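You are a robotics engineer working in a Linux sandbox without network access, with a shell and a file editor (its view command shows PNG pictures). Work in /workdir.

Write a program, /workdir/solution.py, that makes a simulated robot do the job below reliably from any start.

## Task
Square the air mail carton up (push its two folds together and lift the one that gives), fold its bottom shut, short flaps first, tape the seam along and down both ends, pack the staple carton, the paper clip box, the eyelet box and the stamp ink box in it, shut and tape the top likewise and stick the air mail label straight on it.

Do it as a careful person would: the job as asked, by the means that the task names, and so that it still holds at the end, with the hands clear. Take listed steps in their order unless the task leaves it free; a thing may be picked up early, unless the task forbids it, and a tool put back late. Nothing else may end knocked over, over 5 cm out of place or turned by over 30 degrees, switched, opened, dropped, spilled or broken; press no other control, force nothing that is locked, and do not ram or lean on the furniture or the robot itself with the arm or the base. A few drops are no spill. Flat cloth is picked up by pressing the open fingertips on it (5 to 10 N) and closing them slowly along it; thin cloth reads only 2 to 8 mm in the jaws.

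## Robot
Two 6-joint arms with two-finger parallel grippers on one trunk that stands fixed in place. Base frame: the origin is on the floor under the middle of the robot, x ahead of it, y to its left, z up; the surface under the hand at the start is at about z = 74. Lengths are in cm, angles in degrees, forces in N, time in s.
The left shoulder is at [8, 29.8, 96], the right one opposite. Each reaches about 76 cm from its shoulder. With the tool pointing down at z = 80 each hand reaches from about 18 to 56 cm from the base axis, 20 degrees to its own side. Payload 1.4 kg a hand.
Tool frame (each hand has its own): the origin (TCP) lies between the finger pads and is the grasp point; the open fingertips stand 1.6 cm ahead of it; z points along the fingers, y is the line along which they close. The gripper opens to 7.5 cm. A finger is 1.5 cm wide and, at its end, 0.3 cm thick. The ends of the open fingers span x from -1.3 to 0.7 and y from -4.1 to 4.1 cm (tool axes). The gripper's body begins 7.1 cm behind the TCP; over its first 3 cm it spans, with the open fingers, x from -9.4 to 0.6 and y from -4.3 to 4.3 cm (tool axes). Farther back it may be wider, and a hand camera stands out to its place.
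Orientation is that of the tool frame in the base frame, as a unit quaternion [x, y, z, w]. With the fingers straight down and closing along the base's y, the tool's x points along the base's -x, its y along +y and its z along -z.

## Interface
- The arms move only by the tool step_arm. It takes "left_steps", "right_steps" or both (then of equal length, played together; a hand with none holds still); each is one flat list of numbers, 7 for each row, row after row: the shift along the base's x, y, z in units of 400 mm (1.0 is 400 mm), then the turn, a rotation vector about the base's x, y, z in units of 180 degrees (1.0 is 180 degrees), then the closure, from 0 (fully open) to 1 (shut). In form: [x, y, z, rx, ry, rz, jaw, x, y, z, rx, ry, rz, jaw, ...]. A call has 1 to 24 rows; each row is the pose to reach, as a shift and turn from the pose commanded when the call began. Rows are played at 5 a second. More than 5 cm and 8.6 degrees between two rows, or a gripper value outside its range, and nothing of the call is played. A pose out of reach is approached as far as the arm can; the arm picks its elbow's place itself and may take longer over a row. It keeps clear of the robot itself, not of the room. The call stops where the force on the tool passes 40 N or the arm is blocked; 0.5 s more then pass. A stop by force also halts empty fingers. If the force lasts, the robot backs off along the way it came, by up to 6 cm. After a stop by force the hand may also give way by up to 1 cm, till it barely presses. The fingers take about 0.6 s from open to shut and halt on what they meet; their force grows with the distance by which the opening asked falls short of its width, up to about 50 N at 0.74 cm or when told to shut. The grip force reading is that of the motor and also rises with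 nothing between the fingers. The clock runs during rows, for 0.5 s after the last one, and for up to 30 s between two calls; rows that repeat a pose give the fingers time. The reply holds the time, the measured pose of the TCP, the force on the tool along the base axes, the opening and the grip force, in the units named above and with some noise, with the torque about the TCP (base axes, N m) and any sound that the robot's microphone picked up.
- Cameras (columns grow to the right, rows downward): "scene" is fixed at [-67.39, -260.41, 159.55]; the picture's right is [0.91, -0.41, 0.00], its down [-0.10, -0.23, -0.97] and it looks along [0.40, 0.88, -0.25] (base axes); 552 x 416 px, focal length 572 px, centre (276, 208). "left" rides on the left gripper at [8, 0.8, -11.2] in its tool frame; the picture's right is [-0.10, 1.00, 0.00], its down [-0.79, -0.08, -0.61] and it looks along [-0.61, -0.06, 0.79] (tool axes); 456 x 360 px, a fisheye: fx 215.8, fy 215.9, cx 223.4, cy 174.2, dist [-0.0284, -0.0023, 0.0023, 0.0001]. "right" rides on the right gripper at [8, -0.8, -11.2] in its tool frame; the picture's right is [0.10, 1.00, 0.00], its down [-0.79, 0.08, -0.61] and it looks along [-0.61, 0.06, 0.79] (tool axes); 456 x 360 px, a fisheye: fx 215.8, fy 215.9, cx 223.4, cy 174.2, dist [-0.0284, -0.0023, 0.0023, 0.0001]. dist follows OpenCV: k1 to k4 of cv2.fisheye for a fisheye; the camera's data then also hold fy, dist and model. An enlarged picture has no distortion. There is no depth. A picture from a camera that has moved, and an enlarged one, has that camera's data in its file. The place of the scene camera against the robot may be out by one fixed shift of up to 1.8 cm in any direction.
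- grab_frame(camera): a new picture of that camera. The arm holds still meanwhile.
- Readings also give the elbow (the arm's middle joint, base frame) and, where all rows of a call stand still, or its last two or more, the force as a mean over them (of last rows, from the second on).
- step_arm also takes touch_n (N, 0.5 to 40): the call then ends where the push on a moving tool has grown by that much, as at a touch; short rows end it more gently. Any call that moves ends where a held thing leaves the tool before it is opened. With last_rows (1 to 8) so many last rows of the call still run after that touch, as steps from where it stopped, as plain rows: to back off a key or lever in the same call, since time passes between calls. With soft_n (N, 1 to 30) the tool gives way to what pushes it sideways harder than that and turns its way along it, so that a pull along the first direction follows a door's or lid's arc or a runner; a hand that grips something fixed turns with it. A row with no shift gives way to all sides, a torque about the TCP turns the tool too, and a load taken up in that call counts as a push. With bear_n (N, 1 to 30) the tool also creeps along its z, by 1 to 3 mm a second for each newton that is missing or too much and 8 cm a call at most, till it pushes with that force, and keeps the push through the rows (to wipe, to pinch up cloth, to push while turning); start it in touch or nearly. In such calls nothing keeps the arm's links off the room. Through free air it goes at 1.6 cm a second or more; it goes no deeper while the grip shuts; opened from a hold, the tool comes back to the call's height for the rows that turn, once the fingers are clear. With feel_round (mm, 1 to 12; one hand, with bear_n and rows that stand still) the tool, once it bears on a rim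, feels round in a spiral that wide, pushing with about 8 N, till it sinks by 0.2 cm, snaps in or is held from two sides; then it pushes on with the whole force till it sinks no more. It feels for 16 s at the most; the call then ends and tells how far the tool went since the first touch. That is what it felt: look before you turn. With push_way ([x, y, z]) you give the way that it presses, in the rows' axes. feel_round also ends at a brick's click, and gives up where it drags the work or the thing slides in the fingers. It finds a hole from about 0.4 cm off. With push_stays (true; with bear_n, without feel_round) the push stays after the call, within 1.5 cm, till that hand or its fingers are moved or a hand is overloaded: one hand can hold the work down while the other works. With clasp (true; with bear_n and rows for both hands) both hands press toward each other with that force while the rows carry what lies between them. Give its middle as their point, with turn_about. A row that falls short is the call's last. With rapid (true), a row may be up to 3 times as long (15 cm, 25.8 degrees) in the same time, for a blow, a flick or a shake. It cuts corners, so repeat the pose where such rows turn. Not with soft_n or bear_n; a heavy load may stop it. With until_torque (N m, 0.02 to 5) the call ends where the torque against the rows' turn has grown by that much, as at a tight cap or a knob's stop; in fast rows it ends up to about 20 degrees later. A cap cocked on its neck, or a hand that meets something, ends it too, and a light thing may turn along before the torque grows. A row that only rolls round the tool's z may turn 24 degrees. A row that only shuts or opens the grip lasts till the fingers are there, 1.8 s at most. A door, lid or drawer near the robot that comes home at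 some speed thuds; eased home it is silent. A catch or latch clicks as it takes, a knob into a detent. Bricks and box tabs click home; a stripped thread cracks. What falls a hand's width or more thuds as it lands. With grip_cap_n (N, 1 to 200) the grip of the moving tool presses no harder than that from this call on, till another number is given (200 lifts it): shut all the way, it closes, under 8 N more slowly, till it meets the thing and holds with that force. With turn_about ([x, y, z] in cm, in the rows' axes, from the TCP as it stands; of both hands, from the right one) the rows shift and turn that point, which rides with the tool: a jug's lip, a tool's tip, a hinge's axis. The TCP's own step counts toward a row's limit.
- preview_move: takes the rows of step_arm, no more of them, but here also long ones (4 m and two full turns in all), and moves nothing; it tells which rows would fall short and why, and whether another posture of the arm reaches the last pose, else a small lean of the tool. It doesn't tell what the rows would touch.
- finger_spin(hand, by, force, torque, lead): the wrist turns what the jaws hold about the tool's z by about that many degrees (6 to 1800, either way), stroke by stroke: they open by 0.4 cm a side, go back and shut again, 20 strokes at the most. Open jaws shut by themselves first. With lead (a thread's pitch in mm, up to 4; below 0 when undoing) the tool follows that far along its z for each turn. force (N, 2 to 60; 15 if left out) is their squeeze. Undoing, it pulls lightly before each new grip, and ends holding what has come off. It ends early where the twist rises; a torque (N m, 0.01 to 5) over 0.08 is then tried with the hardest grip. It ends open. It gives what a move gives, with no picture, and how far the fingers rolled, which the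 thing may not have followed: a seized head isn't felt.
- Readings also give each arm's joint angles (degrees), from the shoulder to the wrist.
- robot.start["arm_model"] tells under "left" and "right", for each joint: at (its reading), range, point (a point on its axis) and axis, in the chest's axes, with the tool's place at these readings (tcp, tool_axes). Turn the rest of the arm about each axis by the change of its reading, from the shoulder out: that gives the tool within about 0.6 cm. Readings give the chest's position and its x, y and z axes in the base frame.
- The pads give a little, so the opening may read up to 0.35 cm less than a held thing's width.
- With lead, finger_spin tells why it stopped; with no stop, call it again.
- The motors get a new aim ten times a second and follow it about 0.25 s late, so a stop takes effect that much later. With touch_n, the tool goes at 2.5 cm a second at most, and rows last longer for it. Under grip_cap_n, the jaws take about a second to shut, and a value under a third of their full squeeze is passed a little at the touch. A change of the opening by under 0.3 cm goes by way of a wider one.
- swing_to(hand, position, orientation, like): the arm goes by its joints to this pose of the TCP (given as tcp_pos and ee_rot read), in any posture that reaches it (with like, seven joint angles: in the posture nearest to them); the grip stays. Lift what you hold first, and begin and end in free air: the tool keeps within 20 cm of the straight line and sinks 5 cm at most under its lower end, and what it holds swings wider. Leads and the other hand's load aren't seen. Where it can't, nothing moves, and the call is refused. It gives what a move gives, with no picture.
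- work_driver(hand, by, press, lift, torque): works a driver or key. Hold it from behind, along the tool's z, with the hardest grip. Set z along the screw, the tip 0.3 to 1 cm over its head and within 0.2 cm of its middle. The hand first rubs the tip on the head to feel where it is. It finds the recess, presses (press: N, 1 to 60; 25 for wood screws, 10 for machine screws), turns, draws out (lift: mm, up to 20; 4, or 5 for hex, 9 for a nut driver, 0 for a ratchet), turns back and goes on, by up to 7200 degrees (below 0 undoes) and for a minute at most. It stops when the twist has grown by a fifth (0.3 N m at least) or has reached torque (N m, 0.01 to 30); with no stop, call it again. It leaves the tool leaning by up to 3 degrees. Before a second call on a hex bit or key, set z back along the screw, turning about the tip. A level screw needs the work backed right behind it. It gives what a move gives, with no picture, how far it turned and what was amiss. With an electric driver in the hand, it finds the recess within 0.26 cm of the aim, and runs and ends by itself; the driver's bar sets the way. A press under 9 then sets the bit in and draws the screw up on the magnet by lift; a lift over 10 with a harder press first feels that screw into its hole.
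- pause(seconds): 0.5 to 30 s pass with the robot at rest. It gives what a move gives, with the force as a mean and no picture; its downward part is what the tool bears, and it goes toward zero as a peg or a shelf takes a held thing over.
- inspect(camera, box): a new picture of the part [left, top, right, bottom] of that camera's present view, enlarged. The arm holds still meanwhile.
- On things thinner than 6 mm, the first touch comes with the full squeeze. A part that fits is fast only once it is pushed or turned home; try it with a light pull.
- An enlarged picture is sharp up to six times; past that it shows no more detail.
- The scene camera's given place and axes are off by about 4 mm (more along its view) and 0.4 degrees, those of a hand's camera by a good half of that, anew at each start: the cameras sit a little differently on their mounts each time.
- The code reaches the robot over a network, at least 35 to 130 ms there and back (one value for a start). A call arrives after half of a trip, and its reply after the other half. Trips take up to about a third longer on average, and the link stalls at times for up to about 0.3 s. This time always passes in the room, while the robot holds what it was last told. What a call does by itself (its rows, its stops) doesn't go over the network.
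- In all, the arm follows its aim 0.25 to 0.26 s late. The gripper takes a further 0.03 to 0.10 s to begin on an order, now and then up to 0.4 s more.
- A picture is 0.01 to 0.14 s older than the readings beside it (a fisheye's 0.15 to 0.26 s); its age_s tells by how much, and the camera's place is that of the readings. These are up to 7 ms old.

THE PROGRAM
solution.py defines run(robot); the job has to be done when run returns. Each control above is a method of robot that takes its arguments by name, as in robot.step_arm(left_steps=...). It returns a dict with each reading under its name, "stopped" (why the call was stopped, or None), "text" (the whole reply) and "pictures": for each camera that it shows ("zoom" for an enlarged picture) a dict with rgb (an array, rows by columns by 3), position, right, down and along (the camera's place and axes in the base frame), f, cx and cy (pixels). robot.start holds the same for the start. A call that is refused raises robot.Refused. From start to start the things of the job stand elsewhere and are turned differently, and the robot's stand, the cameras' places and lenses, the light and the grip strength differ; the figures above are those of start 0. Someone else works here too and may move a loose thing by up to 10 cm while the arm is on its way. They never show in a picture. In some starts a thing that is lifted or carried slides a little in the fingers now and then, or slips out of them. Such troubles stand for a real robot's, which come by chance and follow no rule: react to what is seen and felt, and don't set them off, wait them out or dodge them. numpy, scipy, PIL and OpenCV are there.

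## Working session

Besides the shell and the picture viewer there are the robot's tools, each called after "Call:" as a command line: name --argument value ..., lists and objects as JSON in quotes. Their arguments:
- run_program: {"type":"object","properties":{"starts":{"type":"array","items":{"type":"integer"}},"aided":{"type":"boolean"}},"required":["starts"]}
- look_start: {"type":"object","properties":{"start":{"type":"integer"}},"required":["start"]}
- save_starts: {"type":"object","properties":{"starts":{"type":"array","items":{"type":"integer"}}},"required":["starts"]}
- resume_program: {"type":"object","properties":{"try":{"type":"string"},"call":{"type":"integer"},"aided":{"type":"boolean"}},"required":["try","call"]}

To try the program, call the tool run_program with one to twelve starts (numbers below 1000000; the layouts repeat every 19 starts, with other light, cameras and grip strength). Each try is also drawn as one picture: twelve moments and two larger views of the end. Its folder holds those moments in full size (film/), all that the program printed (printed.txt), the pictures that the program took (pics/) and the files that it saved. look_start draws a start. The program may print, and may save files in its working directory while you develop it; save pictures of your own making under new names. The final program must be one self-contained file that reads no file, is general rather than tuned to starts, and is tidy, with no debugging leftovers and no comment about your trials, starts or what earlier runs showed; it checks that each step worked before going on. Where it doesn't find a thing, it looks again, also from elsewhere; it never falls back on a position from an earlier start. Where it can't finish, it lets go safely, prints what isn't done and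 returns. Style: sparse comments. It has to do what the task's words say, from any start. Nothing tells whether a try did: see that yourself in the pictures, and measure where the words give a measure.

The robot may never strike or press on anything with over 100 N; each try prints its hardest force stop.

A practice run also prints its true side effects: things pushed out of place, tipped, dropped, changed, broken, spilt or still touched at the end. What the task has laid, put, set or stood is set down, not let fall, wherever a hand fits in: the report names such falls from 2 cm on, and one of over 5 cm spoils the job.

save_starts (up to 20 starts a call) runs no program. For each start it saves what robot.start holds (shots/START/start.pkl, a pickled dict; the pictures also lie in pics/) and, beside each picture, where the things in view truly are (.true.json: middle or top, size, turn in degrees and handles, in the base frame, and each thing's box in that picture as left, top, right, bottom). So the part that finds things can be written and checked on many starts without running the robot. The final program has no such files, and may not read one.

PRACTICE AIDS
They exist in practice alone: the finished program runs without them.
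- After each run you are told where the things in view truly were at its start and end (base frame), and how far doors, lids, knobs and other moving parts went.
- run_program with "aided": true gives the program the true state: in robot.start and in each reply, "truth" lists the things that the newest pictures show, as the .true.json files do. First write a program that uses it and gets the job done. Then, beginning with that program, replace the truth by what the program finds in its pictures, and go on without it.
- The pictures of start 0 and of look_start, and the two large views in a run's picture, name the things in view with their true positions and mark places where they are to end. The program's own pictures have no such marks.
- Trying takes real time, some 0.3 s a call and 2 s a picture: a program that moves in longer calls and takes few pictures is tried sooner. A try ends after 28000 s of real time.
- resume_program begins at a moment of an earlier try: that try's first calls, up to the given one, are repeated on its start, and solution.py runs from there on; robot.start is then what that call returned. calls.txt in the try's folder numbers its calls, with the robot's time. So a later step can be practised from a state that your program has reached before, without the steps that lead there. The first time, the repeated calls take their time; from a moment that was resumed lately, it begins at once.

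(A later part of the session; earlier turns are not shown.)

```bash
cd /workdir; cat src/z_dev.py dev/dry.py mk.sh dry.sh lg.sh show.sh
```

```text
# ---------------------------------------------------------------- development aids
import os, pickle, time, json, sys, traceback
np.set_printoptions(precision=2, suppress=True, linewidth=200)
LOG = open("log.txt", "a", buffering=1)
START = int(os.getcwd().split("start")[-1].split("_")[0]) if "start" in os.getcwd() else -1
BENCH = [None]


def log(*a):
    print(*[round(float(x), 2) if isinstance(x, (float, np.floating)) else x for x in a], file=LOG)


def fmt(v, n=1):
    return "(" + " ".join("%.*f" % (n, x) for x in np.ravel(v)) + ")"


def caller():
    f = sys._getframe(2)
    while f.f_code.co_name in ("both", "go", "shift", "grip", "move", "_play", "call", "wait", "<lambda>", "<listcomp>", "spy_move", "travel", "view", "look_from", "seek", "hover"): f = f.f_back
    return "%s:%d" % (f.f_code.co_name, f.f_lineno - f.f_code.co_firstlineno)


class Spy:
    def __init__(self, robot):
        self.r, self.start, self.Refused, self.n, self.truth, self.fresh, self.t = robot, robot.start, robot.Refused, 0, {}, {}, 0
        self.note(robot.start)

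    def note(self, r):
        if r.get("truth"):
            self.fresh = {t["name"].replace("air mail carton ", ""): t for t in r["truth"]}
            self.truth.update(self.fresh)
        self.t = r.get("time_s", self.t)

    def __getattr__(self, name):
        f = getattr(self.r, name)

        def call(**k):
            self.n += 1
            r = f(**k)
            self.note(r)
            if r.get("stopped") and "as much as was asked" not in r["stopped"]:
                log("   [%d] STOP %s" % (self.n, str(r["stopped"])[:150]))
            for line in r["text"].split("\n"):
                if line and not line.startswith(("left_", "right_", "time_s", "chest", "left joints", "right joints", "taken", "stopped", "stops so far")) and "times; it has" not in line:
                    log("   [%d] %s" % (self.n, line[:200]))
            return r
        return call


def state(A, tag="", hands=HANDS):
    s = "[%d] %s" % (A.robot.n, tag)
    for h in hands:
        p = A.pose(h)
        e, r = p.p - A.want[h].p, rotvec(p.R @ A.want[h].R.T)
        s += " | %s %s e%s%s F%s w%.1f" % (h[0], fmt(A.tip(h)), fmt(e), " r" + fmt(r, 0) if np.abs(r).max() > 2.5 else "", fmt(A.force(h), 0), A.width(h))
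    log(s + "  " + angles(A))


def angles(A):
    skip = ("back wall", "right wall")
    return " ".join("%s=%.0f" % ("".join(w[0] for w in n.split()[:2]), t["now"]) for n, t in sorted(A.robot.fresh.items()) if abs(t.get("now", 0)) > 4 and n not in skip)


_move = Arms.move
def spy_move(self, left=None, right=None, **k):
    why = _move(self, left, right, **k)
    f = sys._getframe(1)
    state(self, ("~" if f.f_code.co_name == "travel" else "") + caller(), [h for h, p in zip(HANDS, (left, right)) if p is not None])
    return why
Arms.move = spy_move


def true_pose(A, name, thing):
    T = A.robot.fresh
    if name == "carton":
        mine, seen = [], []
        names = [w + s for w in ("front", "left", "back", "right") for s in (" wall", " bottom flap", " top flap")]
        A_ = A.robot.truth
        if "left wall" not in A_: return None
        shape = [A_["left wall"]["now"]] + [A_.get(w + s, {}).get("now", 0) for s in (" bottom flap", " top flap") for w in ("front", "left", "back", "right")]
        for n, b in zip(names, carton_boxes(shape)):
            if n in T and "centre" in T[n]: mine.append(b[:, 3]); seen.append(T[n]["centre"])
        if len(mine) < 4: return None
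        mine, seen = np.array(mine), np.array(seen, float)
        R = Rotation.align_vectors(seen - seen.mean(0), mine - mine.mean(0))[0].as_matrix()
        return Pose(seen.mean(0) - R @ mine.mean(0), R), np.array(shape)
    t = T.get({"gun": "blue tape gun", "label": "air mail label"}.get(name, name))
    if not t: return None
    R = rot(Z, t["yaw"] + 90 * (name == "label"))
    if name in BOXES:
        if (R.T @ thing.pose.R)[0, 0] < 0: R = R @ rot(Z, 180)
        return Pose(vec(*t["centre"]) - thing.shape[2] / 2 * Z, R), thing.shape
    return Pose(vec(*t["centre"]) + (R @ vec(14.25, -5.3, 0) if name == "gun" else 0), R), thing.shape


FITS = []
_fit = Fit.__init__
def spy_fit(self, *a, **k):
    _fit(self, *a, **k); FITS.append(self); del FITS[:-8]
Fit.__init__ = spy_fit


def draw(v, things, reach=4, k=1.5):
    im = cv2.resize(v.rgb.astype(np.uint8)[:, :, ::-1], None, fx=k, fy=k, interpolation=cv2.INTER_CUBIC)
    for t in things:
        w, l, P, o = v.outline(t.colours, t.boxes(), 5)
        if not len(w): continue
        for p, x in zip(v.pixels(P), v.edges(t.colours[w], P, o, reach)):
            cv2.circle(im, tuple(int(a) for a in ((p + .5) * k - .5) * 16), 14, (0, 255, 0) if abs(x) < 1.5 else (255, 0, 255) if np.isnan(x) else (0, 0, 255) if x > 99 else (0, 255, 255), -1, cv2.LINE_AA, 4)
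    return im


def keep(tag, views, things):
    n = BENCH[0].arms.robot.n
    cv2.imwrite("v_%03d_%s.jpg" % (n, tag), np.hstack([draw(v, things) for v in views[-2:]]))
    pickle.dump(pack(dict(views=[dict(lens=dict(v.lens, rgb=cv2.imencode(".jpg", v.rgb, (1, 97))[1]), pose=v.pose, balls=v.balls, hand=v.hand, cast=BENCH[0].eyes.casts[v.hand]) for v in views],
                          things=[(t.pose, t.shape) for t in things], truth=BENCH[0].arms.robot.fresh)), open("v_%03d_%s.pkl" % (n, tag), "wb"))


def report(b, name, extra=""):
    t = b.things[name]; true = true_pose(b.arms, name, t)
    s = "[%d] SEE %s %s hd %.0f %s" % (b.arms.robot.n, name, fmt(t.pose.p), heading(t.pose.R[:, 0]), extra)
    if name == "carton": s += " shape" + fmt(t.shape, 0)
    if true:
        s += " ERR" + fmt(t.pose.p - true[0].p) + fmt(rotvec(t.pose.R @ true[0].R.T))
        if name == "carton": s += fmt(t.shape - true[1], 0)
    log(s)


_see = Bench.see
def spy_see(self, name, views, *a, **k):
    FITS.clear(); before = self.things[name]
    ok = _see(self, name, views, *a, **k)
    report(self, name, "%s %s" % ("" if ok else "UNSURE", " ".join("%.2f/%d" % (f.share, f.count) for f in FITS)))
    if views: keep(name.split()[0], views, [self.things[name] if ok else FITS[0].thing])
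    return ok
Bench.see = spy_see


def snap(at, size=50, name="s"):
    A, c = BENCH[0].arms, SCENE[0]
    d = np.array(at) - c["position"]
    z = d @ c["along"]
    u, v, s = c["cx"] + c["f"] * (d @ c["right"]) / z, c["cy"] + c["f"] * (d @ c["down"]) / z, c["f"] * size / z / 2
    pic = A.robot.inspect(camera="scene", box=[int(max(u - s, 0)), int(max(v - .75 * s, 0)), int(min(u + s, 552)), int(min(v + .75 * s, 416))])["pictures"]["zoom"]
    cv2.imwrite("s_%03d_%s.png" % (A.robot.n, name), pic["rgb"][:, :, ::-1])


SCENE = [None]
KINDS = {"carton": CARTON, "gun": GUN, "label": LABEL, "poster": POSTER, **{n: small_box(n) for n in BOXES}}


def pack(o):
    if isinstance(o, Pose): return ("__pose__", o.p, o.R)
    if isinstance(o, Flaws): return ("__flaws__", o.hand, o.values)
    if isinstance(o, dict): return {k: ("__thing__", pack(v.pose), v.shape, k) if isinstance(v, Thing) else pack(v) for k, v in o.items()}
    if isinstance(o, (list, tuple)): return type(o)(pack(v) for v in o)
    return o


def unpack(o):
    if isinstance(o, tuple) and o and isinstance(o[0], str):
        if o[0] == "__pose__": return Pose(o[1], o[2])
        if o[0] == "__flaws__": return Flaws(o[1], o[2])
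        if o[0] == "__thing__": return (FLAT_CARTON if o[3] == "carton" and o[2][0] < 20 else KINDS[o[3]]).at(unpack(o[1]), o[2])
    if isinstance(o, dict): return {k: unpack(v) for k, v in o.items()}
    if isinstance(o, (list, tuple)): return type(o)(unpack(v) for v in o)
    return o


def checkpoint(b, k):
    skip = ("robot", "last", "arms", "room", "eyes")
    parts = [{n: v for n, v in vars(o).items() if n not in skip} for o in (b, b.arms, b.room, b.eyes)]
    pickle.dump(pack((parts, b.arms.robot.n, b.arms.robot.truth, SCENE[0], b.arms.robot.t)), open("cp_%d.pkl" % k, "wb"))
    log("CHECKPOINT", k, "call", b.arms.robot.n, "t=%.0f cpu=%.0f" % (b.arms.robot.t, time.process_time()))


def restore(spy, path):
    parts, spy.n, truth, SCENE[0], _ = unpack(pickle.load(open(path, "rb")))
    b = Bench.__new__(Bench); b.arms = Arms(spy); b.room = Room(b.arms); b.eyes = Eyes.__new__(Eyes); b.eyes.arms = b.arms
    for o, part in zip((b, b.arms, b.room, b.eyes), parts): vars(o).update(part)
    b.things = b.room.things; spy.truth = {**truth, **spy.truth}
    return b


def dev_run(robot, last=99, resume=None):
    """resume: {start: (run folder, step)}"""
    spy, first = Spy(robot), 0
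    if robot.start["time_s"] > 1:
        folder, first = resume[START]
        b = restore(spy, "/workdir/runs/%s/cp_%d.pkl" % (folder, first))
    else:
        b = Bench(spy); SCENE[0] = robot.start["pictures"]["scene"]
    BENCH[0] = b
    try:
        for k, (words, step) in list(enumerate(STEPS))[first:last + 1]:
            log("==== %d %s" % (k, words))
            step(b)
            if k == 0:
                log("near", b.near, "ends", b.left_end, b.right_end, "spot", b.spot)
                for n in b.things: report(b, n)
            checkpoint(b, k + 1)
        log("FINISHED")
    except Exception as e:
        log("FAILED", repr(e) if isinstance(e, Failed) else traceback.format_exc())
"""Geometry dry run: perfect arms, vision stubbed. Prints the tightest spots of each step.  dry.py last layouts..."""
import os,sys
os.makedirs('/tmp/dry_start%d'%os.getpid(),exist_ok=True); os.chdir('/tmp/dry_start%d'%os.getpid())
exec(open('/workdir/dev/sv.py').read()); exec(compile(open('/workdir/src/z_dev.py').read(),'z_dev','exec'))
from scipy.spatial.transform import Rotation as Ro
class Fake:
    class Refused(Exception): pass
    def __init__(s,start): s.start=start; s.s=dict(start,text='',stopped=None); s.n=0; s.t=0
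    def step_arm(s,**k):
        for h in HANDS:
            if h+'_steps' in k:
                r=np.array(k[h+'_steps']).reshape(-1,7); n=len(r); assert n<=24
                s.s[h+'_gripper_width']=7.5*(1-r[-1,6]) or HELD[h]
        s.t+=n/5+.6; s.n+=1
        return dict(s.s)
    def pause(s,seconds): s.t+=seconds; s.n+=1; return dict(s.s)
HELD={'left':4.0,'right':2.0}
worst={}
def dry_move(self,left=None,right=None,**k):
    who=caller().split(':')[0] if not os.environ.get('LINES') else caller()
    trav=sys._getframe(1).f_code.co_name=='travel'
    start=dict(self.want); why=_move(self,left,right,**k); b=BENCH[0]
    paths={h:[w[0] if isinstance(w,tuple) else w for w in (p if isinstance(p,list) else [p])] for h,p in zip(HANDS,(left,right)) if p is not None}
    if trav: paths={h:p[-1:] for h,p in paths.items()}
    obs={**b.room.fixed,**{n:t.boxes() for n,t in b.things.items() if n!='carton'},'robot':FIXTURES}
    def note(what,v,lim):
        if v<lim: worst[who,what]=min(worst.get((who,what),99),v)
    for i in range(max(map(len,paths.values()))):
        now={h:paths[h][min(i,len(paths[h])-1)] if h in paths else self.want[h] for h in HANDS}
        balls={h:b.room.balls(h,now[h]) for h in HANDS}
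        note('arms',apart(*balls.values()),1.5)
        for h in paths:
            note(h[0]+'-margin',margin(h,now[h]),float(os.environ.get('M',10)))
            for n,o in obs.items():
                if who.split(':')[0] in ('take_up','let_go','draw_near','set_down','open_flat','slide_flat') and (n=='table' or n in b.things and np.linalg.norm(b.things[n].pose@((-21,3,0) if n=='gun' else (0,0,0))-now[h].p)<6 or who.startswith('draw') and n in BOXES): continue
                note(h[0]+'-'+n.split()[0],clear_of(balls[h][6:],np.array(o)),1.5)
    return why
Arms.move=dry_move
Arms.pose=lambda s,h: s.want[h] if hasattr(s,'want') else s.flaws[h].true(s.read(h))
Bench.see=lambda s,*a,**k: True
def view(s,h): s.arms.robot.t+=.1; s.arms.robot.n+=1; s.arms.robot.pics=getattr(s.arms.robot,'pics',0)+1
Eyes.view=view
if os.path.exists('/workdir/dev/dry_patch.py'): exec(open('/workdir/dev/dry_patch.py').read())
for k in map(int,sys.argv[2:]):
    A,E,V,d,F=load2(k); bot=Fake(d['start']); b=BENCH[0]=Bench(bot); worst.clear(); t0=time.process_time()
    for n,(p,s) in F.items(): b.things[n]=(FLAT_CARTON if n=='carton' else KINDS[n]).at(p)
    b.map_table(V[:8]); b.arms.want=dict(HOME); msg=''
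    try:
        for words,step in STEPS[1:int(sys.argv[1])+1]: step(b)
    except Failed as e: msg='FAILED %s: %s @%s'%(words,e,[f.name for f in traceback.extract_tb(e.__traceback__)][2:])
    print(k,'near %d spot %.0f'%(b.near,b.spot[0]),'park',fmt((b.gun_park@ROLL)[:2],0),round(heading(b.gun_park.R[:,0])),'t=%.0f n=%d pics=%d cpu=%.0f'%(bot.t,bot.n,bot.pics,time.process_time()-t0),msg)
    by={}
    for (who,what),v in worst.items(): by.setdefault(who,[]).append('%s %.1f'%(what,v))
    if by: print('    '+'; '.join(w+': '+', '.join(v) for w,v in by.items()),flush=True)
#!/bin/bash
# usage: mk.sh files...  -> solution.py = src/[a-y]*.py + dev aids + the files
cd /workdir; cat src/[a-y]*.py src/z_dev.py "$@" > solution.py; python3 -m py_compile solution.py && echo built
#!/bin/bash
cd /workdir; export OMP_NUM_THREADS=1 OPENBLAS_NUM_THREADS=1
python3 dev/dry.py $1 $(seq 0 9) > /tmp/a.txt 2>&1 & python3 dev/dry.py $1 $(seq 10 18) > /tmp/b.txt 2>&1; wait; cat /tmp/a.txt /tmp/b.txt
#!/bin/bash
for d in "$@"; do echo "== $d"; sed 's/ w0.0//g' $d/log.txt | cut -c1-${W:-200}; done
#!/bin/bash
# show.sh [cols] [scale] : log and montage of the newest run
cd /workdir; d=$(ls -d runs/* | tail -1); echo $d; cut -c1-260 $d/log.txt; python3 mont.py pics/m.png ${1:-3} ${2:-0.8} $d/s_*.png
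```

```bash
cd /workdir; cat dev/lib1.py dev/lib2.py dev/e19.py dev/e20.py
```

```text
LENGTH, WIDTH, CARD, FLAP = 21.0, 14.0, 0.38, 7.0
FWD, REV, COM = Pose((-23, 3.3, -.7), down(0)), Pose((-19.3, 3.3, -.7), down(180)), vec(-12, 4.5, 0)

def square(A, mid, g=.5, rest=4):
    R = {"left": rot(X, -40) @ down(), "right": rot(X, 40) @ down()}
    def at(h, y, z): return tip(vec(mid[0], mid[1] + SIDE[h] * y, z), R[h])
    def both(f, **o): return A.move(**{h: f(h) for h in HANDS}, **o)
    def here(h): return Pose(A.pose(h).p * vec(0, 1, 1) + A.want[h].p * X, R[h])
    both(lambda h: at(h, 20.5, 82), opening={"left": 0, "right": g})
    both(lambda h: (at(h, 20.5, 74.3), -4 * Z), speed=7, hold=1); state(A, "table")
    z = {h: A.tip(h)[2] for h in HANDS}
    both(lambda h: (at(h, 16.0, z[h]), vec(0, -SIDE[h] * 1.5, -3.5)), speed=4, hold=1); state(A, "slid")
    both(lambda h: (here(h), vec(0, -SIDE[h] * 7, -4)), speed=4, hold=1); state(A, "held")
    left, right = here("left"), here("right")
    A.move(left=(left, vec(0, -9, -7)), right=(right, vec(0, 10, -1)), speed=4, hold=1); state(A, "pre")
    left, right = here("left"), here("right")
    fold = left @ TIP * vec(1, 1, 0) + 74.4 * Z
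    span = np.linalg.norm(A.tip("left") - A.tip("right"))
    def corner(a): return fold - LENGTH * Y + 14.2 * vec(0, -np.cos(np.radians(a)), np.sin(np.radians(a)))
    def push(a, force, off, way=None):
        return Pose(corner(a) + off, R["right"]), force * unit(fold - corner(a) if way is None else way)
    off = right.p - corner(2)
    A.move(left=[(left, vec(0, -10, -7))], right=[push(a, f, off) for a, f in ((8, 13), (16, 15), (26, 15), (36, 14))], speed=4, hold=1)
    for force in (19, 23, 27, 0):
        shrunk = span - np.linalg.norm(A.tip("left") - A.tip("right")); state(A, "shrunk %.1f" % shrunk)
        if shrunk > 1.3 or not force: break
        A.move(left=(left, vec(0, -.7 * force, -9)), right=push(36, force, off), speed=4, hold=2)
    if A.robot.truth["left wall"]["now"] < 12: return False
    off = -R["right"][:, 2] * 1.2
    A.move(left=(left, vec(0, -6, -6)), right=push(45, 10, off), speed=4, opening={"right": 2.0}, hold=1); state(A, "fork")
    A.move(left=[(left, vec(0, -5, -5))], right=[push(a, 7, off) for a in (55, 65, 75, 85)] + [push(90, 11, off, vec(0, .45, -1))], speed=7); state(A, "90")
    A.go("left", [left.shifted(vec(0, 4, 1.5)), tip(fold + vec(0, 13, 10), rot(X, -25) @ down(0, 15))]); state(A, "left off")
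    A.go("right", [push(a, 10, off, vec(0, .35, -1)) for a in np.linspace(95, 135, 6)], speed=6, hold=1); state(A, "135", ["right"])
    A.wait(rest)
    A.go("right", [push(a, 0, off) for a in np.linspace(130, 75, 6)], speed=8)
    A.shift("right", -R["right"][:, 2] * 3); state(A, "free", ["right"])
    return True

def facing(h, hd, pitch, swing, roll):
    return rot(Z, hd) @ rot(Y, pitch) @ rot(Z, -SIDE[h] * swing) @ frame(X, -Z) @ rot(Z, SIDE[h] * roll)

def clasp_poses(mid, hd, pitch, swing=52, out=0):
    return {h: Pose(mid + SIDE[h] * (10.9 + out) * flat(hd + 90), facing(h, hd, pitch, swing, -90)) @ Pose((-.7, 0, -1.6)) for h in HANDS}

def clasp_way(A, keys, force, **o):
    return A.move(**{h: [(clasp_poses(*k)[h], -SIDE[h] * force * flat(k[1] + 90)) for k in keys] for h in HANDS}, **o)

def quarter(A, mid, hd, goal, tag, force=6, p0=30, span=90, top=89.8):
    P = clasp_poses(mid, hd, p0, out=3)
    log(tag, [round(margin(h, P[h])) for h in HANDS], [round(clearance(h, P[h]), 1) for h in HANDS])
    Q = clasp_poses(mid + 8 * Z, hd, p0 + 25, out=6)
    A.move(**{h: [Q[h], P[h]] for h in HANDS}, opening=7.5)
    clasp_way(A, [(mid, hd, p0)], force, speed=4, hold=1); state(A, "clasped"); snap(A, at=mid, size=60, name=tag + "clasped")
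    keys = [(mid + (goal - mid) * vec(1, 1, 0) * t + (top - mid[2]) * min(2.2 * t + .15, 1) * Z, hd * (1 - t), p0 + span * t) for t in np.linspace(0, 1, 9)]
    log([round(min(margin(h, clasp_poses(*k)[h]) for h in HANDS)) for k in keys])
    clasp_way(A, keys, force, speed=8, spin=25, hold=1); state(A, "turned"); snap(A, at=goal, size=60, name=tag + "turned")
    C = true_carton(A); log(C.p, C.R[:, 2], C.R[:, 0])
    clasp_way(A, [(goal - .5 * Z, 0, p0 + span)], force, speed=4, hold=1); state(A, "set")
    P, Q = clasp_poses(goal, 0, p0 + span), clasp_poses(goal, 0, p0 + span, out=4)
    A.move(**{h: [P[h], Q[h]] for h in HANDS}, speed=5); snap(A, at=goal, size=60, name=tag + "set")
    C = true_carton(A); log(C.p, C.R[:, 2], C.R[:, 0], angles(A))
    return C

def gun_at(p, hd, th):
    t = flat(hd)
    u = -(np.cos(np.radians(th)) * Z + np.sin(np.radians(th)) * t)
    v = -(np.cos(np.radians(th)) * t - np.sin(np.radians(th)) * Z)
    return Pose(p, np.column_stack([u, v, np.cross(u, v)]))

def by_joints(h, a, b, n=6):
    qa, qb = joints(h, a)[0], joints(h, b)[0]
    return [chain(h, qa + t * (qb - qa))[0] for t in np.linspace(0, 1, n + 1)[1:]]

def take_gun(A, G, grip):
    A.go("right", by_joints("right", A.want["right"], (G @ grip).shifted(12 * Z)), opening=5.5)
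    A.go("right", G @ grip, speed=10, hold=1)
    A.grip("right", 0); state(A, "gripped", ["right"]); A.wait(1); state(A, "gripped", ["right"])
    A.load["right"] = (4.5 * Z, grip.inv() @ COM); A.point["right"] = grip.inv().p
    A.shift("right", 13 * Z, speed=8)

def put_gun(A, G, grip):
    H = G @ grip
    A.go("right", by_joints("right", A.want["right"], H.shifted(13 * Z)), spin=30, speed=14); A.go("right", H, speed=8, hold=1)
    A.load["right"] = (0 * Z, TIP); A.point["right"] = TIP
    A.go("right", H); A.grip("right", 5.5); A.shift("right", 12 * Z)

def lid(A):
    t = A.robot.truth["inside"]
    return Pose(vec(*t["top"]) + .6 * Z, rot(Z, wrap(t["yaw"] - 90, 180) + 90))

def on_flap(L, hinge, inward, a, r, R, force=0, bias=0):
    c, s = np.cos(np.radians(a)), np.sin(np.radians(a))
    normal = c * (L.R @ inward) - s * Z
    return tip(L @ (hinge + r * (c * Z + s * inward)) - .5 * normal, R), force * normal - bias * Z

def fold_short(A, L):
    """L: middle of the rim, x along the seam to the left"""
    def short(h, a, force=0, swing=24):
        return on_flap(L, vec(SIDE[h] * 10.7, 0, -.4), -SIDE[h] * X, a, 5.3, facing(h, heading(L.R[:, 0]) - 90, 78 if swing > 30 else 88, swing, 90), force)
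    A.move(**{h: by_joints(h, A.want[h], short(h, -25, 0, 42)[0].shifted(SIDE[h] * 4 * L.R[:, 0])) + [short(h, -25, 0, 42)] for h in HANDS}, opening=0)
    A.move(**{h: [short(h, a, 3, 42) for a in (0, 20, 45, 65, 90)] + [short(h, a, 3) for a in (105, 125, 146)] for h in HANDS}, speed=7); state(A, "short")
    A.wait(12)
    A.move(**{h: [short(h, 120), short(h, 90), short(h, 55), short(h, 60, 0, 50)[0].shifted(9.5 * Z)] for h in HANDS}, speed=10)
    snap(A, at=L.p, size=50); state(A, "free")

def fold_long(A, L, T=50, off=2.5):
    hd = heading(L.R[:, 0]) - 90
    touch = {"left": vec(-5.2, 1.9, -2.5), "right": vec(.65, -2.3, -3.5)}
    def long(h, a, share=1.0):
        slope = np.interp(a, (0, 30, 50, 70, 85), (45, 50, 62, 78, 86))
        R = facing(h, hd, slope + 14, 55, 0) if h == "left" else facing(h, hd, 110 - slope, 55, 45)
        inward = -SIDE[h] * L.R[:, 1]
        edge = L @ (SIDE[h] * off, SIDE[h] * 7.2, .2) + 7.1 * (np.cos(np.radians(a)) * Z + np.sin(np.radians(a)) * inward)
        way = min(max(a + 8, 35), 90)
        force = share * T / 7.1 / np.cos(np.radians(way - max(a, 0))) * (np.cos(np.radians(way)) * inward - np.sin(np.radians(way)) * Z)
        return Pose(edge - R @ touch[h], R), force
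    log([[round(margin(h, long(h, a)[0])) for h in HANDS] for a in (-15, 0, 45, 85)])
    A.move(**{h: [long(h, -10)[0].shifted(6.5 * Z), long(h, -10, 0)] for h in HANDS}, speed=12)
    A.point.update(touch)
    for arc in (((0, .3), (8, .8), (20, 1)), ((35, 1),), ((50, 1),), ((70, 1),), ((88, 1),)):
        A.move(**{h: [long(h, *k) for k in arc] for h in HANDS}, speed=5, hold=1); state(A, "long %d" % arc[-1][0])
        if arc[-1][0] in (20, 50): snap(A, at=L.p, size=50, name="long")
    snap(A, at=L.p, size=50, name="long")
    
    A.wait(8)
    A.move(**{h: [long(h, 70, .4), long(h, 50, 0), long(h, 30, 0), long(h, 30)[0].shifted(5 * Z)] for h in HANDS}, speed=8)
    A.point.update({h: TIP for h in HANDS})
    snap(A, at=L.p, size=50, name="long_free"); state(A, "free")

ROOT = np.array([[x, y, -7] for x in (-9.4, .6) for y in (-3.7, 3.7)])
END = np.array([[x, y, 1.6] for x in (-1.3, .7) for y in (-.3, .3)])

def against(edge, inward, R, depth):
    """The pose in which the shut fingers, reaching so far below a level edge, just touch it or the wall under it."""
    lowest = END[np.argmin((END @ R.T)[:, 2])]
    share = np.clip((depth - ((END - lowest) @ R.T)[:, 2]) / np.maximum(((ROOT - END) @ R.T)[:, 2], .1), 0, 1)
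    points = np.vstack([END, END + share[:, None] * (ROOT - END)]) @ R.T
    best = points[np.argmax(points @ inward)]
    return Pose(edge - vec(best[0], best[1], (R @ lowest)[2] + depth), R)

def spin(A, L, goal):
    ccw = wrap(heading(goal.R[:, 0]) - heading(L.R[:, 0])) > 0
    def at(h, L, out=0):
        place, inward = (vec(7.5, -7.4 - out, 0), Y) if ccw else (vec(10.9 + out, -4.5, 0), -X)
        return against(L @ (SIDE[h] * place), SIDE[h] * L.R @ inward, facing(h, 0, 62, 25, 0), 3)
    way = [L.toward(goal, k) for k in np.linspace(0, 1, 7)]
    log([[round(margin(h, at(h, K))) for h in HANDS] for K in way], [round(margin(h, at(h, L, 2.5).shifted(10 * Z))) for h in HANDS])
    A.move(**{h: by_joints(h, A.want[h], at(h, L, 2.5).shifted(10 * Z)) + [at(h, L, 2.5)] for h in HANDS}, opening=0)
    A.move(**{h: [at(h, K) for K in way] for h in HANDS}, speed=7, hold=1); state(A, "spun")
    A.move(**{h: [at(h, goal, 2.5), at(h, goal, 2.5).shifted(10 * Z)] for h in HANDS}, speed=12)
    snap(A, at=L.p, size=50, name="spun")

def lean_to(yaw, lean, roll):
    return down(yaw + 180, lean) @ rot(Z, roll)

def hold_down(A, L, a=6.5):
    R = lean_to(heading(L.R[:, 0]), 42, 0)
    def at(z, f=0): return tip(L @ (a, 0, z), R), -f * Z
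    A.go("left", by_joints("left", A.want["left"], at(9)[0]) + [at(4)], opening=7.5)
    A.go("left", at(2.6, 10), speed=4, hold=1); state(A, "touch", ["left"])
    A.go("left", at(1.6, 11), speed=4, hold=1, opening=5); state(A, "half", ["left"])
    A.go("left", at(.8, 11), speed=4, hold=1, opening=3.2); state(A, "shut", ["left"])
    snap(A, at=L.p, size=50, name="held")

def held_gun(A, grip):
    """True hand-in-gun pose from the truth's centre, handle point and tilt."""
    t = A.robot.truth["blue tape gun"]
    G0 = A.pose("right") @ grip.inv()
    def G(x): return Pose(G0.p + x[:3], Rotation.from_rotvec(x[3:], degrees=True).as_matrix() @ G0.R)
    def res(x):
        g = G(x)
        return np.r_[g @ (-14.1, 5, 0) - t["centre"], g @ (-23.5, 3.3, 0) - t["handles"][0], .17 * (np.degrees(np.arccos(g.R[2, 2])) - t["tilt"]), .01 * x[3:]]
    x = least_squares(res, np.zeros(6)).x
    log("gun off", x[:3], x[3:])
    return G(x).inv() @ A.pose("right")
def herd(A, C, goal, force=3):
    """C: point on the carton's upright axis at the contact height, x along the seam."""
    def at(h, K, out=0, f=0):
        hd = heading(K.R[:, 0]); n = SIDE[h] * K.R[:, 0]
        if h == "left": pose = Pose(K.p + (np.interp(hd, (105, 143), (10.9, 11.7)) + out) * n, down(hd + 180, np.interp(hd, (105, 143), (42, 30)))) @ Pose((.5, 0, -1.6))
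        else: pose = tip(K.p + (11.1 + out) * n, facing(h, hd - 90, 62, 14, 0))
        return pose, -f * n
    way = [C.toward(goal, k) for k in np.linspace(0, 1, 7)]
    log([[round(margin(h, at(h, K)[0])) for h in HANDS] for K in way])
    A.move(**{h: by_joints(h, A.want[h], at(h, C, 3)[0].shifted(9 * Z)) + [at(h, C, 2.5)] for h in HANDS}, opening={"left": 7.5, "right": 0})
    A.move(**{h: [at(h, C), at(h, C, 0, force)] for h in HANDS}, speed=5, hold=1); state(A, "herd")
    A.move(**{h: [at(h, K, 0, force) for K in way] for h in HANDS}, speed=7, spin=25, hold=1); state(A, "herded")
    A.move(**{h: [at(h, goal), at(h, goal, 3), at(h, goal, 4)[0].shifted(9 * Z)] for h in HANDS}, speed=10)
    snap(A, at=goal.p, size=50, name="herded"); M = true_carton(A); log(M.p, heading(M.R[:, 0]), "goal", goal.p, heading(goal.R[:, 0]))

def turn_over(A, centre, hd, off, goal, tag, force=6, lift=89.5):
    def keys(t, dz=0):
        c = centre + (goal - centre) * t
        c[2] = np.interp(t, (0, .12, .35, .7, .9, 1), (centre[2], centre[2] + 2.5, lift, lift, max(goal[2] + 3, min(lift, goal[2] + 5)), goal[2] + .6)) + dz
        return c + rot(Z, hd * (1 - t)) @ rot(Y, 90 * t) @ off, hd * (1 - t), 30 + 90 * t
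    P, Q = clasp_poses(*keys(0), out=3), clasp_poses(keys(0)[0] + 9 * Z, hd, 55, out=6)
    way = [keys(t) for t in np.linspace(0, 1, 11)]
    log(tag, [round(margin(h, P[h])) for h in HANDS], [round(min(margin(h, clasp_poses(*k)[h]) for h in HANDS)) for k in way])
    if min(margin(h, P[h]) for h in HANDS) < 0: raise Failed
    A.move(**{h: by_joints(h, A.want[h], Q[h]) + [P[h]] for h in HANDS}, opening=7.5)
    clasp_way(A, way[:1], force, speed=4, hold=1); state(A, "clasped"); snap(A, at=centre, size=60, name=tag + "clasped")
    clasp_way(A, way, force, speed=8, spin=25, hold=1); state(A, "turned"); snap(A, at=goal, size=60, name=tag + "turned")
    C = true_carton(A); log(C.p, C.R[:, 2], C.R[:, 0])
    end = keys(1, -1.2)
    clasp_way(A, [end], force, speed=3, hold=1); state(A, "set")
    P, Q, U = clasp_poses(*keys(1, -.6)), clasp_poses(*keys(1), out=4), clasp_poses(end[0] + 12 * Z, 0, 80, out=6)
    A.move(**{h: [P[h], Q[h]] for h in HANDS}, speed=5)
    A.move(**U); snap(A, at=goal, size=60, name=tag + "set")
    C = true_carton(A); log(C.p, C.R[:, 2], C.R[:, 0], angles(A))
    return C

def seam(C): return wrap(heading(C.R[:, 0]) - 110, 180) + 110

SLOTS = {"staple carton": (1.6, 0, 0, 1.3), "stamp ink box": (-3.9, 0, -16, 1.0), "paper clip box": (1.6, 3.0, 3, .5), "eyelet box": (-3.9, 3.4, -16, .6)}

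def shift_box(A, name, spot):
    t = A.robot.truth[name]; l, w, hgt = t["size"]
    c = vec(*t["centre"][:2], 74)
    def grip(k, lean): return tip(vec(0, 0, .6), down(k, lean))
    k, lean = max(((k, lean) for k in (0, 180) for lean in (0, 15, 30)), key=lambda o: min(30 - .1 * o[1], *[margin("left", Pose(c + z * Z, rot(Z, t["yaw"])) @ grip(*o)) for z in (0, 7)]))
    H = Pose(c, rot(Z, t["yaw"])) @ grip(k, lean); G = Pose(spot, np.eye(3)) @ grip(0, lean)
    log(name, k, lean, margin("left", H), margin("left", G))
    A.go("left", by_joints("left", A.want["left"], H.shifted(7 * Z)), opening=7.5)
    A.go("left", H, speed=10, hold=1); A.grip("left", 0, grip_cap_n=20); state(A, "gripped", ["left"])
    A.go("left", [H.shifted(7 * Z), G.shifted(7 * Z)]); A.go("left", G, speed=8, hold=1); A.grip("left", 7.5, grip_cap_n=200); A.shift("left", 8 * Z); snap(A, "left")

def pack_box(A, name):
    y, z0, tilt, up = SLOTS[name]
    t = A.robot.truth[name]; l, w, hgt = t["size"]
    grip = tip(vec(0, 0, up), down(0, 0))
    B = max((Pose((*t["centre"][:2], 74), rot(Z, t["yaw"] + k)) for k in (0, 180)), key=lambda B: min(margin("left", B @ grip), margin("left", (B @ grip).shifted(10 * Z))))
    H = B @ grip; log(name, t["size"], round(margin("left", H)))
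    A.go("left", by_joints("left", A.want["left"], H.shifted(7 * Z)), opening=7.5)
    A.go("left", H, speed=10, hold=1); A.grip("left", 0, grip_cap_n=20); state(A, "gripped", ["left"])
    A.load["left"] = (1 * Z, TIP)
    C = true_carton(A); L = Pose((*C.p[:2], 74.8), rot(Z, seam(C)))
    def at(y, z, tilt): return Pose(L @ (0, y, z), L.R @ rot(X, tilt) @ rot(Z, 180)) @ grip
    high = at(0, 20, 0).turned(Y, -18); mid = at(0, 13, 0)
    log([round(margin("left", P)) for P in (high, mid, at(0, 6, 0), at(y, .5, tilt))])
    A.go("left", [H.shifted(4 * Z)] + by_joints("left", H.shifted(4 * Z), high.shifted(20 * Y - 3 * X)) + [high], hold=1); snap(A, "left", name="above")
    A.go("left", [mid, at(0, z0 + 6, 0), at(y, z0 + 4, tilt), at(y, z0 + .4, tilt)], speed=8, hold=1); state(A, "down", ["left"]); snap(A, "left", name="in")
    log(A.robot.truth[name]["centre"], L @ (-.3, y, z0 + hgt / 2))
    A.load["left"] = (0 * Z, TIP)
    A.grip("left", w + .7, grip_cap_n=200)
    A.go("left", [at(y * .9, z0 + 3.5, tilt), at(0, z0 + 7, 0), mid, high], speed=10); snap(A, "left", name="after")
    C2 = true_carton(A); t = A.robot.truth[name]; log("box", L.inv() @ t["centre"], t["yaw"], t.get("tilt"), "carton", C2.p - C.p, seam(C2) - seam(C))
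    A.go("left", high.shifted(20 * Y - 3 * X))

def rim(A):
    snap(A); C = true_carton(A)
    return Pose(C.p + 5.1 * Z, rot(Z, seam(C)))
def lid(A): return rim(A)

def tape(A, depth=6.6):
    hold_down(A, rim(A))
    take_gun(A, true_gun(A), REV)
    L = rim(A); hd = heading(L.R[:, 0]); t = L.R[:, 0]; grip = REV; log("L", L.p, hd)
    def at(a, b, th): return gun_at(L @ (a, 0, b), hd, th) @ grip
    log([round(margin("right", at(*k))) for k in ((-15, 3, 5), (-15, -5, 0), (-12, 1.5, 0), (10, 1.5, 15), (12.3, -6, 45))])
    A.go("right", by_joints("right", A.want["right"], at(-15, 5, 5), 8), spin=30, speed=14, hold=1); state(A, "over")
    snap(A, at=L.p + 8 * Z, size=60, name="over")
    grip = held_gun(A, grip); A.point["right"] = grip.inv().p; A.load["right"] = (4.5 * Z, grip.inv() @ COM)
    A.go("right", [at(-14.5, 3, 0), at(-14.5, -4, 0)], hold=1)
    N = 6
    A.go("right", (at(-12.2, -4, 0), N * t), speed=3, hold=2); state(A, "wall"); snap(A, at=L.p, size=45, name="wall")
    A.go("right", [(at(-12.2, -.5, 0), N * t), (at(-12.2, .5, 0), 2 * t), at(-12.4, 3, 0), at(-9.5, 3.5, 5)], speed=3, hold=1); state(A, "above")
    A.go("right", [at(-9.5, 1.7, 8), (at(-9.5, 1.7, 8), -N * Z), (at(-2, 1.7, 10), -N * Z)], speed=3, hold=1); state(A, "top")
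    snap(A, at=L.p, size=40, name="top")
    A.go("left", [A.want["left"], A.want["left"].shifted(5 * Z)], speed=5); state(A, "off")
    R = lean_to(hd - 60, 45, -90)
    A.go("left", [tip(L @ (7, -5.6, 4), R), tip(L @ (6, -5.6, 3), R)], opening=0)
    A.go("left", [tip(L @ (6, -5.6, .6), R), (tip(L @ (6, -5.6, .6), R), -10 * Z)], speed=4, hold=1); state(A, "pinned")
    A.go("right", [(at(9.5, 1.7, 15), -N * Z)], speed=4, hold=1); state(A, "end"); snap(A, at=L.p, size=40, name="end")
    A.go("right", [at(10.5, 1.9, 18), at(13, 1.9, 24), at(13, -1.5, 42), (at(12.2, -1.5, 44), -N * t)], speed=4, spin=15, hold=1); state(A, "round")
    A.go("right", [(at(12.2, -depth, 44), -N * t)], speed=3, hold=1); state(A, "down"); snap(A, at=L @ (10, 0, 0), size=30, name="down")
    checkpoint(A, "down", grip=grip, L=L)
    for b, th in ((0, 39), (0, 35), (0, 31), (.8, 31), (1.6, 29), (2.4, 27)):
        A.go("right", [(at(12.2, b - depth, th), -4 * t)], speed=5, spin=15, hold=1); state(A, "th%d" % th, ["right"])
        if "snap" in A.last["text"]: break
    A.go("right", [at(15, -6, 40), at(16, 4, 20), at(5, 7, 10)], speed=8); state(A, "away")
    A.go("left", [A.want["left"], A.want["left"].shifted(6 * Z)], speed=8)
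    A.go("right", at(-15, 7, 5))
    put_gun(A, Pose(vec(36, -35, 76.9) + rot(Z, 52) @ vec(10.8, -5.75, 0), rot(Z, 52)), grip)

def run(robot):
    A = begin(robot)
    restore(A, "/workdir/runs/035_start42/cp_long.pkl")
    L = rim(A)
    herd(A, L.shifted(-3.2 * Z), Pose((41, 3, L.p[2] - 3.2), rot(Z, 146)), 8)
    checkpoint(A, "herded")
    tape(A)
    L = rim(A)
    herd(A, L.shifted(-3.2 * Z), Pose((42, 4, L.p[2] - 3.2), rot(Z, 85)), 8)
    checkpoint(A, "taped")
    snap(A); G = true_gun(A)
    A.go("right", by_joints("right", A.want["right"], (G @ FWD).shifted(12 * Z)), opening=5.5)
    take_gun(A, G, FWD)
    R = rot(Z, 12)
    put_gun(A, Pose(vec(31.6, -24.8, 76.9) - R @ vec(-23, 3.3, 0), R), FWD)
    snap(A, at=(42, -20, 80), size=60, name="back")
    checkpoint(A, "gunback")
    lay_label(A)

def true_label(A):
    t = A.robot.truth["air mail label"]
    return Pose(vec(*t["centre"]), rot(Z, t["yaw"] + 90))

def lay_label(A):
    S = true_label(A)
    pitch, skew = 20, -30
    def grip(roll): return Pose((-4.3, 0, 0), rot(Z, skew) @ rot(Y, pitch) @ frame(X, -Z) @ rot(Z, roll)) @ Pose((0, 0, -1.6))
    L = rim(A); T = Pose(L @ (0, -2.9, .6), L.R)
    G = max((grip(r) for r in (-90, 90)), key=lambda g: min(margin("right", S @ g), margin("right", T @ g))); H = S @ G
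    back = H.shifted(-5 * flat(heading(H.R[:, 2])))
    log("margins", margin("right", H), margin("right", back), margin("right", T @ G), joints("right", T @ G)[0])
    A.go("right", by_joints("right", A.want["right"], back.shifted(9 * Z)) + [back], opening=3, hold=1)
    A.go("right", H, speed=5, hold=1); state(A, "at", ["right"])
    A.grip("right", 0); state(A, "pinch", ["right"])
    A.go("right", H.shifted(-3 * S.R[:, 0] + 1.5 * Z), speed=3, hold=1)
    A.go("right", H.shifted(-5 * S.R[:, 0] + 14 * Z), speed=6, hold=1)
    far = T @ (5.7, 0, 0)
    def at(a, up=0): return (T @ G).turned(T.R[:, 1], a, far).shifted(up * Z)
    log([round(margin("right", at(*k))) for k in ((10, 8), (20, 3), (10, 0), (3, 0))])
    A.go("right", by_joints("right", A.want["right"], at(0, 10)), hold=1); snap(A, at=T.p + 3 * Z, size=35, name="hang"); snap(A, "right", name="hang")
    log(A.robot.truth["air mail label"], T.p)
    checkpoint(A, "hang", G=G, T=T)
def lab(A, tag):
    t = A.robot.truth["air mail label"]; log(tag, t["centre"], t["yaw"] + 90, t["tilt"], t["foot_top_z"])

def run(robot):
    A = begin(robot)
    x = restore(A, "/workdir/runs/040_start42/cp_hang.pkl"); G, T = x["G"], x["T"]
    hd = heading(T.R[:, 0]); log(T.p, hd)
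    H = (T @ G).turned(Z, 5, T @ (-4.3, 0, 0))
    def at(a): return H.shifted(T.R @ vec(10 - 10 * np.cos(np.radians(a)), 0, 10 * np.sin(np.radians(a))))
    R = lean_to(hd, 35, 0)
    def pad(x, y, z, f=0): return tip(T @ (x, y, z), R), -f * Z
    log(margin("left", pad(4, 0, 0)[0]), margin("left", pad(-5, 0, 0)[0]))
    A.go("left", tip(T @ (12, 0, 9), R), opening=3.5)
    A.go("right", at(55), speed=5, hold=1); snap(A, "left", name="l"); lab(A, "55")
    A.go("right", [at(a) for a in (45, 35, 25)], speed=3, hold=1); snap(A, "left", name="l"); lab(A, "25")
    A.go("right", [at(a) for a in (15, 6)], speed=3, hold=1); snap(A, "left", name="l"); lab(A, "6"); state(A)
    A.go("left", [pad(4.5, 0, 2), pad(4.5, 0, 0), pad(4.5, 0, 0, 6)], speed=5, hold=1)
    A.go("left", [pad(0, 0, 0, 6)], speed=3, hold=1); snap(A, "left", name="l"); lab(A, "pressed"); state(A); snap(A, "right", name="r")
    checkpoint(A, "pressed", G=G, T=T)
    A.shift("right", .5 * Z, opening=1.4, hold=2); snap(A, "right", name="r"); state(A)
    A.shift("right", -3.5 * T.R[:, 0], speed=2, hold=1); snap(A, "right", name="r"); lab(A, "out"); state(A)
    A.shift("right", -6 * T.R[:, 0] + 4 * Z, speed=8); snap(A, at=T.p, size=30, name="s")
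    A.go("left", [pad(-5.2, 0, 0, 6)], speed=3, hold=1)
    A.go("left", [pad(-5.2, 0, 0), pad(-5.2, 0, 2), pad(12, 0, 9)], speed=10); snap(A, at=T.p, size=30, name="s"); snap(A, "left", name="l"); lab(A, "wiped")
    A.go("left", tip(T @ (24, 3, -2), lean_to(hd, 50, 0)), opening=7.5, hold=1); snap(A, "left", name="end")
```

```bash
cd /workdir; ls runs | tail -12; ls pics | head -80; grep -n "STOP" -B2 -A3 runs/045_start{38,40,44,52,54,55}/log.txt | cut -c1-230 | head -100
```

```text
044_start34
044_start35
044_start36
044_start37
045_start38
045_start39
045_start40
045_start44
045_start47
045_start52
045_start54
045_start55
layouts.png
m.png
m2.png
m3.png
m_hand.png
m_scene.png
runs/045_start38/log.txt-70-[82] SEE carton (43.4 4.2 81.4) hd 89  0.83/163 shape(2 0 0 0 0 0 0 0 0) ERR(-0.2 -0.1 0.0)(0.0 0.0 -0.0)(0 -0 0 0 0 0 0 0 0)
runs/045_start38/log.txt-71-[83] open_flat:15 | l (43.4 17.6 74.4) e(-0.2 0.6 0.3) F(-4 2 8) w0.0 | r (42.5 -23.1 74.2) e(-0.4 -0.5 0.2) F(-3 -1 6) w0.6  
runs/045_start38/log.txt:72:   [84] STOP stopped in row 6 (right hand): the force on the tool passed its limit at 40 N (the readings are from after the stop); the commanded pose is now the me
runs/045_start38/log.txt-73-[84] open_flat:17 | l (44.2 15.3 74.5) e(0.0 0.0 0.0) F(-0 2 0) w0.0 | r (43.3 -20.9 74.4) e(0.0 0.0 0.0) F(1 -2 2) w0.6  
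runs/045_start38/log.txt-74-[85] open_flat:18 | l (44.0 15.1 74.5) e(0.3 -0.1 -0.0) F(1 6 4) w0.0 | r (43.2 -20.7 74.3) e(0.2 0.1 -0.1) F(-2 -6 4) w0.6  
runs/045_start38/log.txt-75-[86] open_flat:19 | l (43.9 15.1 74.5) e(0.3 -0.0 -0.0) F(1 10 9) w0.0 | r (43.2 -20.5 74.5) e(0.2 0.2 0.1) F(-0 -10 0) w0.5  
--
runs/045_start40/log.txt-77-[89] SEE carton (43.0 4.1 81.4) hd 91  0.85/164 shape(2 0 0 0 0 0 0 0 0) ERR(-0.2 -0.1 0.0)(0.0 -0.1 -0.2)(0 -0 0 0 0 -0 0 0 0)
runs/045_start40/log.txt-78-[90] open_flat:15 | l (42.4 17.5 74.2) e(-0.5 0.5 0.1) F(-2 1 7) w0.0 | r (43.2 -23.2 74.2) e(-0.1 -0.5 0.1) F(-1 0 6) w0.6  
runs/045_start40/log.txt:79:   [91] STOP stopped in row 5 (left hand): the force on the tool passed its limit at 40 N (the readings are from after the stop); the commanded pose is now the mea
runs/045_start40/log.txt-80-[91] open_flat:17 | l (42.9 16.3 74.6) e(0.0 0.0 0.0) F(1 -0 -0) w0.0 | r (43.5 -21.4 74.4) e(0.0 0.0 0.0) F(-1 0 1) w0.6  
runs/045_start40/log.txt-81-[92] open_flat:18 | l (42.7 15.5 74.7) e(-0.2 -0.8 0.1) F(1 4 3) w0.0 | r (43.2 -20.4 74.4) e(-0.0 0.9 -0.1) F(-2 -3 2) w0.6  
runs/045_start40/log.txt-82-[93] open_flat:19 | l (42.7 15.4 74.6) e(-0.2 -0.1 -0.1) F(2 10 9) w0.0 | r (43.3 -20.2 74.6) e(0.0 0.2 0.1) F(1 -12 0) w0.5  
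--
runs/045_start44/log.txt-52-[61] ~take_box:3 | l (60.3 36.4 82.2) e(0.0 0.0 0.3) F(-4 -0 0) w7.3  
runs/045_start44/log.txt-53-[62] SEE paper clip box (60.3 36.4 74.0) hd 59  0.89/49 ERR(0.1 0.5 -0.0)(0.0 -0.0 -0.0)
runs/045_start44/log.txt:54:   [63] STOP stopped in row 5 (left hand): the force on the tool passed its limit at 40 N (the readings are from after the stop); the commanded pose is now the mea
runs/045_start44/log.txt-55-[63] take_up:4 | l (60.1 36.3 75.3) e(0.0 0.0 0.0) F(-1 -1 -0) w7.3  
runs/045_start44/log.txt-56-[64] let_go:3 | l (60.1 36.3 75.3) e(-0.0 -0.0 0.1) F(0 0 -1) w7.3  
runs/045_start44/log.txt-57-[65] let_go:4 | l (60.1 36.3 75.3) e(-0.0 -0.0 0.1) F(0 -0 -0) w7.3  
--
runs/045_start44/log.txt-104-[123] SEE carton (34.6 5.1 81.4) hd 89  0.87/168 shape(2 0 0 0 0 0 0 0 0) ERR(-0.1 0.0 0.0)(0.0 0.0 -0.1)(0 -0 0 0 -0 -0 0 0 0)
runs/045_start44/log.txt-105-[124] open_flat:15 | l (34.9 18.3 74.1) e(-0.0 0.4 0.0) F(-2 2 6) w0.0 | r (34.1 -22.4 74.2) e(0.0 -0.6 0.1) F(-1 -2 9) w0.6  
runs/045_start44/log.txt:106:   [125] STOP stopped in row 5 (right hand): the force on the tool passed its limit at 40 N (the readings are from after the stop); the commanded pose is now the me
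runs/045_start44/log.txt-107-[125] open_flat:17 | l (35.2 17.6 74.2) e(0.0 0.0 0.0) F(0 0 2) w0.0 | r (34.2 -21.9 74.4) e(0.0 0.0 0.0) F(1 0 0) w0.6  
runs/045_start44/log.txt-108-[126] open_flat:18 | l (34.5 16.3 74.3) e(-0.3 -1.1 -0.0) r(-3 1 -0) F(-1 1 1) w0.0 | r (33.9 -20.5 74.7) e(-0.2 1.3 0.2) r(3 0 0) F(1 -0 2) w0.6  
runs/045_start44/log.txt-109-[127] open_flat:19 | l (34.6 15.9 74.1) e(-0.2 -0.5 -0.1) F(2 11 9) w0.0 | r (33.9 -19.7 74.8) e(-0.1 0.8 0.1) r(3 0 -0) F(0 -10 -0) w0.6  
--
runs/045_start52/log.txt-94-[111] ~open_flat:3 | l (42.7 17.1 82.0) e(-0.0 -0.1 0.0) F(-0 -1 -0) w0.0 | r (43.3 -22.4 82.1) e(-0.0 -0.0 0.1) F(-2 2 -1) w0.6  
runs/045_start52/log.txt-95-[113] SEE carton (43.0 4.2 81.4) hd 91  0.83/164 shape(2 0 0 0 0 0 0 0 0) ERR(-0.2 0.0 0.0)(-0.0 0.0 0.1)(0 -0 0 -0 0 -0 -0 -0 0)
runs/045_start52/log.txt:96:   [114] STOP stopped in row 7 (right hand): the force on the tool passed its limit at 40 N (the readings are from after the stop); the commanded pose is now the me
runs/045_start52/log.txt-97-[114] open_flat:15 | l (42.4 17.5 74.4) e(0.0 0.0 0.0) F(0 -0 -0) w0.0 | r (43.3 -23.1 74.4) e(0.0 0.0 0.0) F(0 0 2) w0.6  
runs/045_start52/log.txt:98:   [115] STOP stopped in row 7 (right hand): the force on the tool passed its limit at 40 N (the readings are from after the stop); the commanded pose is now the me
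runs/045_start52/log.txt-99-[115] open_flat:17 | l (42.7 15.5 74.5) e(0.0 0.0 0.0) F(0 0 -1) w0.0 | r (43.8 -21.1 74.4) e(0.0 0.0 0.0) F(1 -1 2) w0.6  
runs/045_start52/log.txt-100-[116] open_flat:18 | l (42.6 15.1 74.5) e(-0.3 -0.3 0.0) F(-2 6 5) w0.0 | r (43.5 -20.6 74.4) e(0.1 0.5 0.0) F(-0 -5 2) w0.6  
runs/045_start52/log.txt-101-[117] open_flat:19 | l (42.5 15.1 74.5) e(-0.3 -0.1 -0.0) F(0 9 10) w0.0 | r (43.5 -20.4 74.6) e(0.1 0.2 0.1) F(0 -11 0) w0.5  
--
runs/045_start54/log.txt-84-[95] SEE carton (42.1 4.5 81.4) hd 92  0.89/172 shape(2 0 0 0 0 0 0 0 0) ERR(-0.1 -0.1 0.0)(0.0 0.0 -0.1)(0 -0 0 0 0 0 0 0 0)
runs/045_start54/log.txt-85-[96] open_flat:15 | l (41.5 18.1 74.1) e(-0.2 0.7 0.1) F(-1 3 9) w0.0 | r (42.9 -22.8 74.2) e(-0.1 -0.5 0.1) F(-1 -0 7) w0.6  
runs/045_start54/log.txt:86:   [97] STOP stopped in row 5 (left hand): the force on the tool passed its limit at 40 N (the readings are from after the stop); the commanded pose is now the mea
runs/045_start54/log.txt-87-[97] open_flat:17 | l (41.7 17.2 74.6) e(0.0 0.0 0.0) F(-1 0 0) w0.0 | r (42.8 -21.9 74.6) e(0.0 0.0 0.0) F(-2 1 1) w0.6  
runs/045_start54/log.txt-88-[98] open_flat:18 | l (41.4 15.8 74.3) e(-0.3 -1.3 -0.3) F(-1 1 2) w0.0 | r (42.8 -20.3 74.5) e(-0.3 1.5 -0.2) r(3 1 0) F(-2 0 1) w0.6  
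runs/045_start54/log.txt-89-[99] open_flat:19 | l (41.3 15.7 74.2) e(-0.3 -0.2 -0.1) F(0 10 10) w0.0 | r (42.9 -19.8 74.6) e(-0.1 0.5 0.1) r(3 1 -0) F(1 -10 1) w0.6  
--
runs/045_start55/log.txt-98-[116] SEE carton (42.1 5.7 81.4) hd 88  0.85/168 shape(2 0 0 0 0 0 0 0 0) ERR(-0.1 -0.3 0.0)(-0.0 -0.0 -0.2)(0 -0 -0 -0 0 -0 0 -0 0)
runs/045_start55/log.txt-99-[117] open_flat:15 | l (42.3 19.1 74.2) e(-0.2 0.5 0.1) F(-2 2 7) w0.0 | r (41.2 -21.6 74.4) e(-0.2 -0.5 0.3) F(-2 -1 8) w0.6  
runs/045_start55/log.txt:100:   [118] STOP stopped in row 5 (right hand): the force on the tool passed its limit at 40 N (the readings are from after the stop); the commanded pose is now the me
runs/045_start55/log.txt-101-[118] open_flat:17 | l (42.4 18.2 74.5) e(0.0 0.0 0.0) F(1 -0 1) w0.0 | r (41.5 -20.7 74.5) e(0.0 0.0 0.0) F(-0 -0 0) w0.6  
runs/045_start55/log.txt-102-[119] open_flat:18 | l (42.1 16.8 74.5) e(-0.3 -1.3 -0.1) r(-3 1 -1) F(-0 2 1) w0.0 | r (40.9 -19.0 74.6) e(-0.4 1.6 -0.0) r(3 1 1) F(-2 -1 1) w0.6  
runs/045_start55/log.txt-103-[120] open_flat:19 | l (42.1 16.5 74.4) e(-0.3 -0.2 -0.1) r(-3 2 0) F(1 9 8) w0.0 | r (40.9 -18.7 74.7) e(-0.4 0.3 0.1) r(3 1 -0) F(0 -12 2) w0.6  
```

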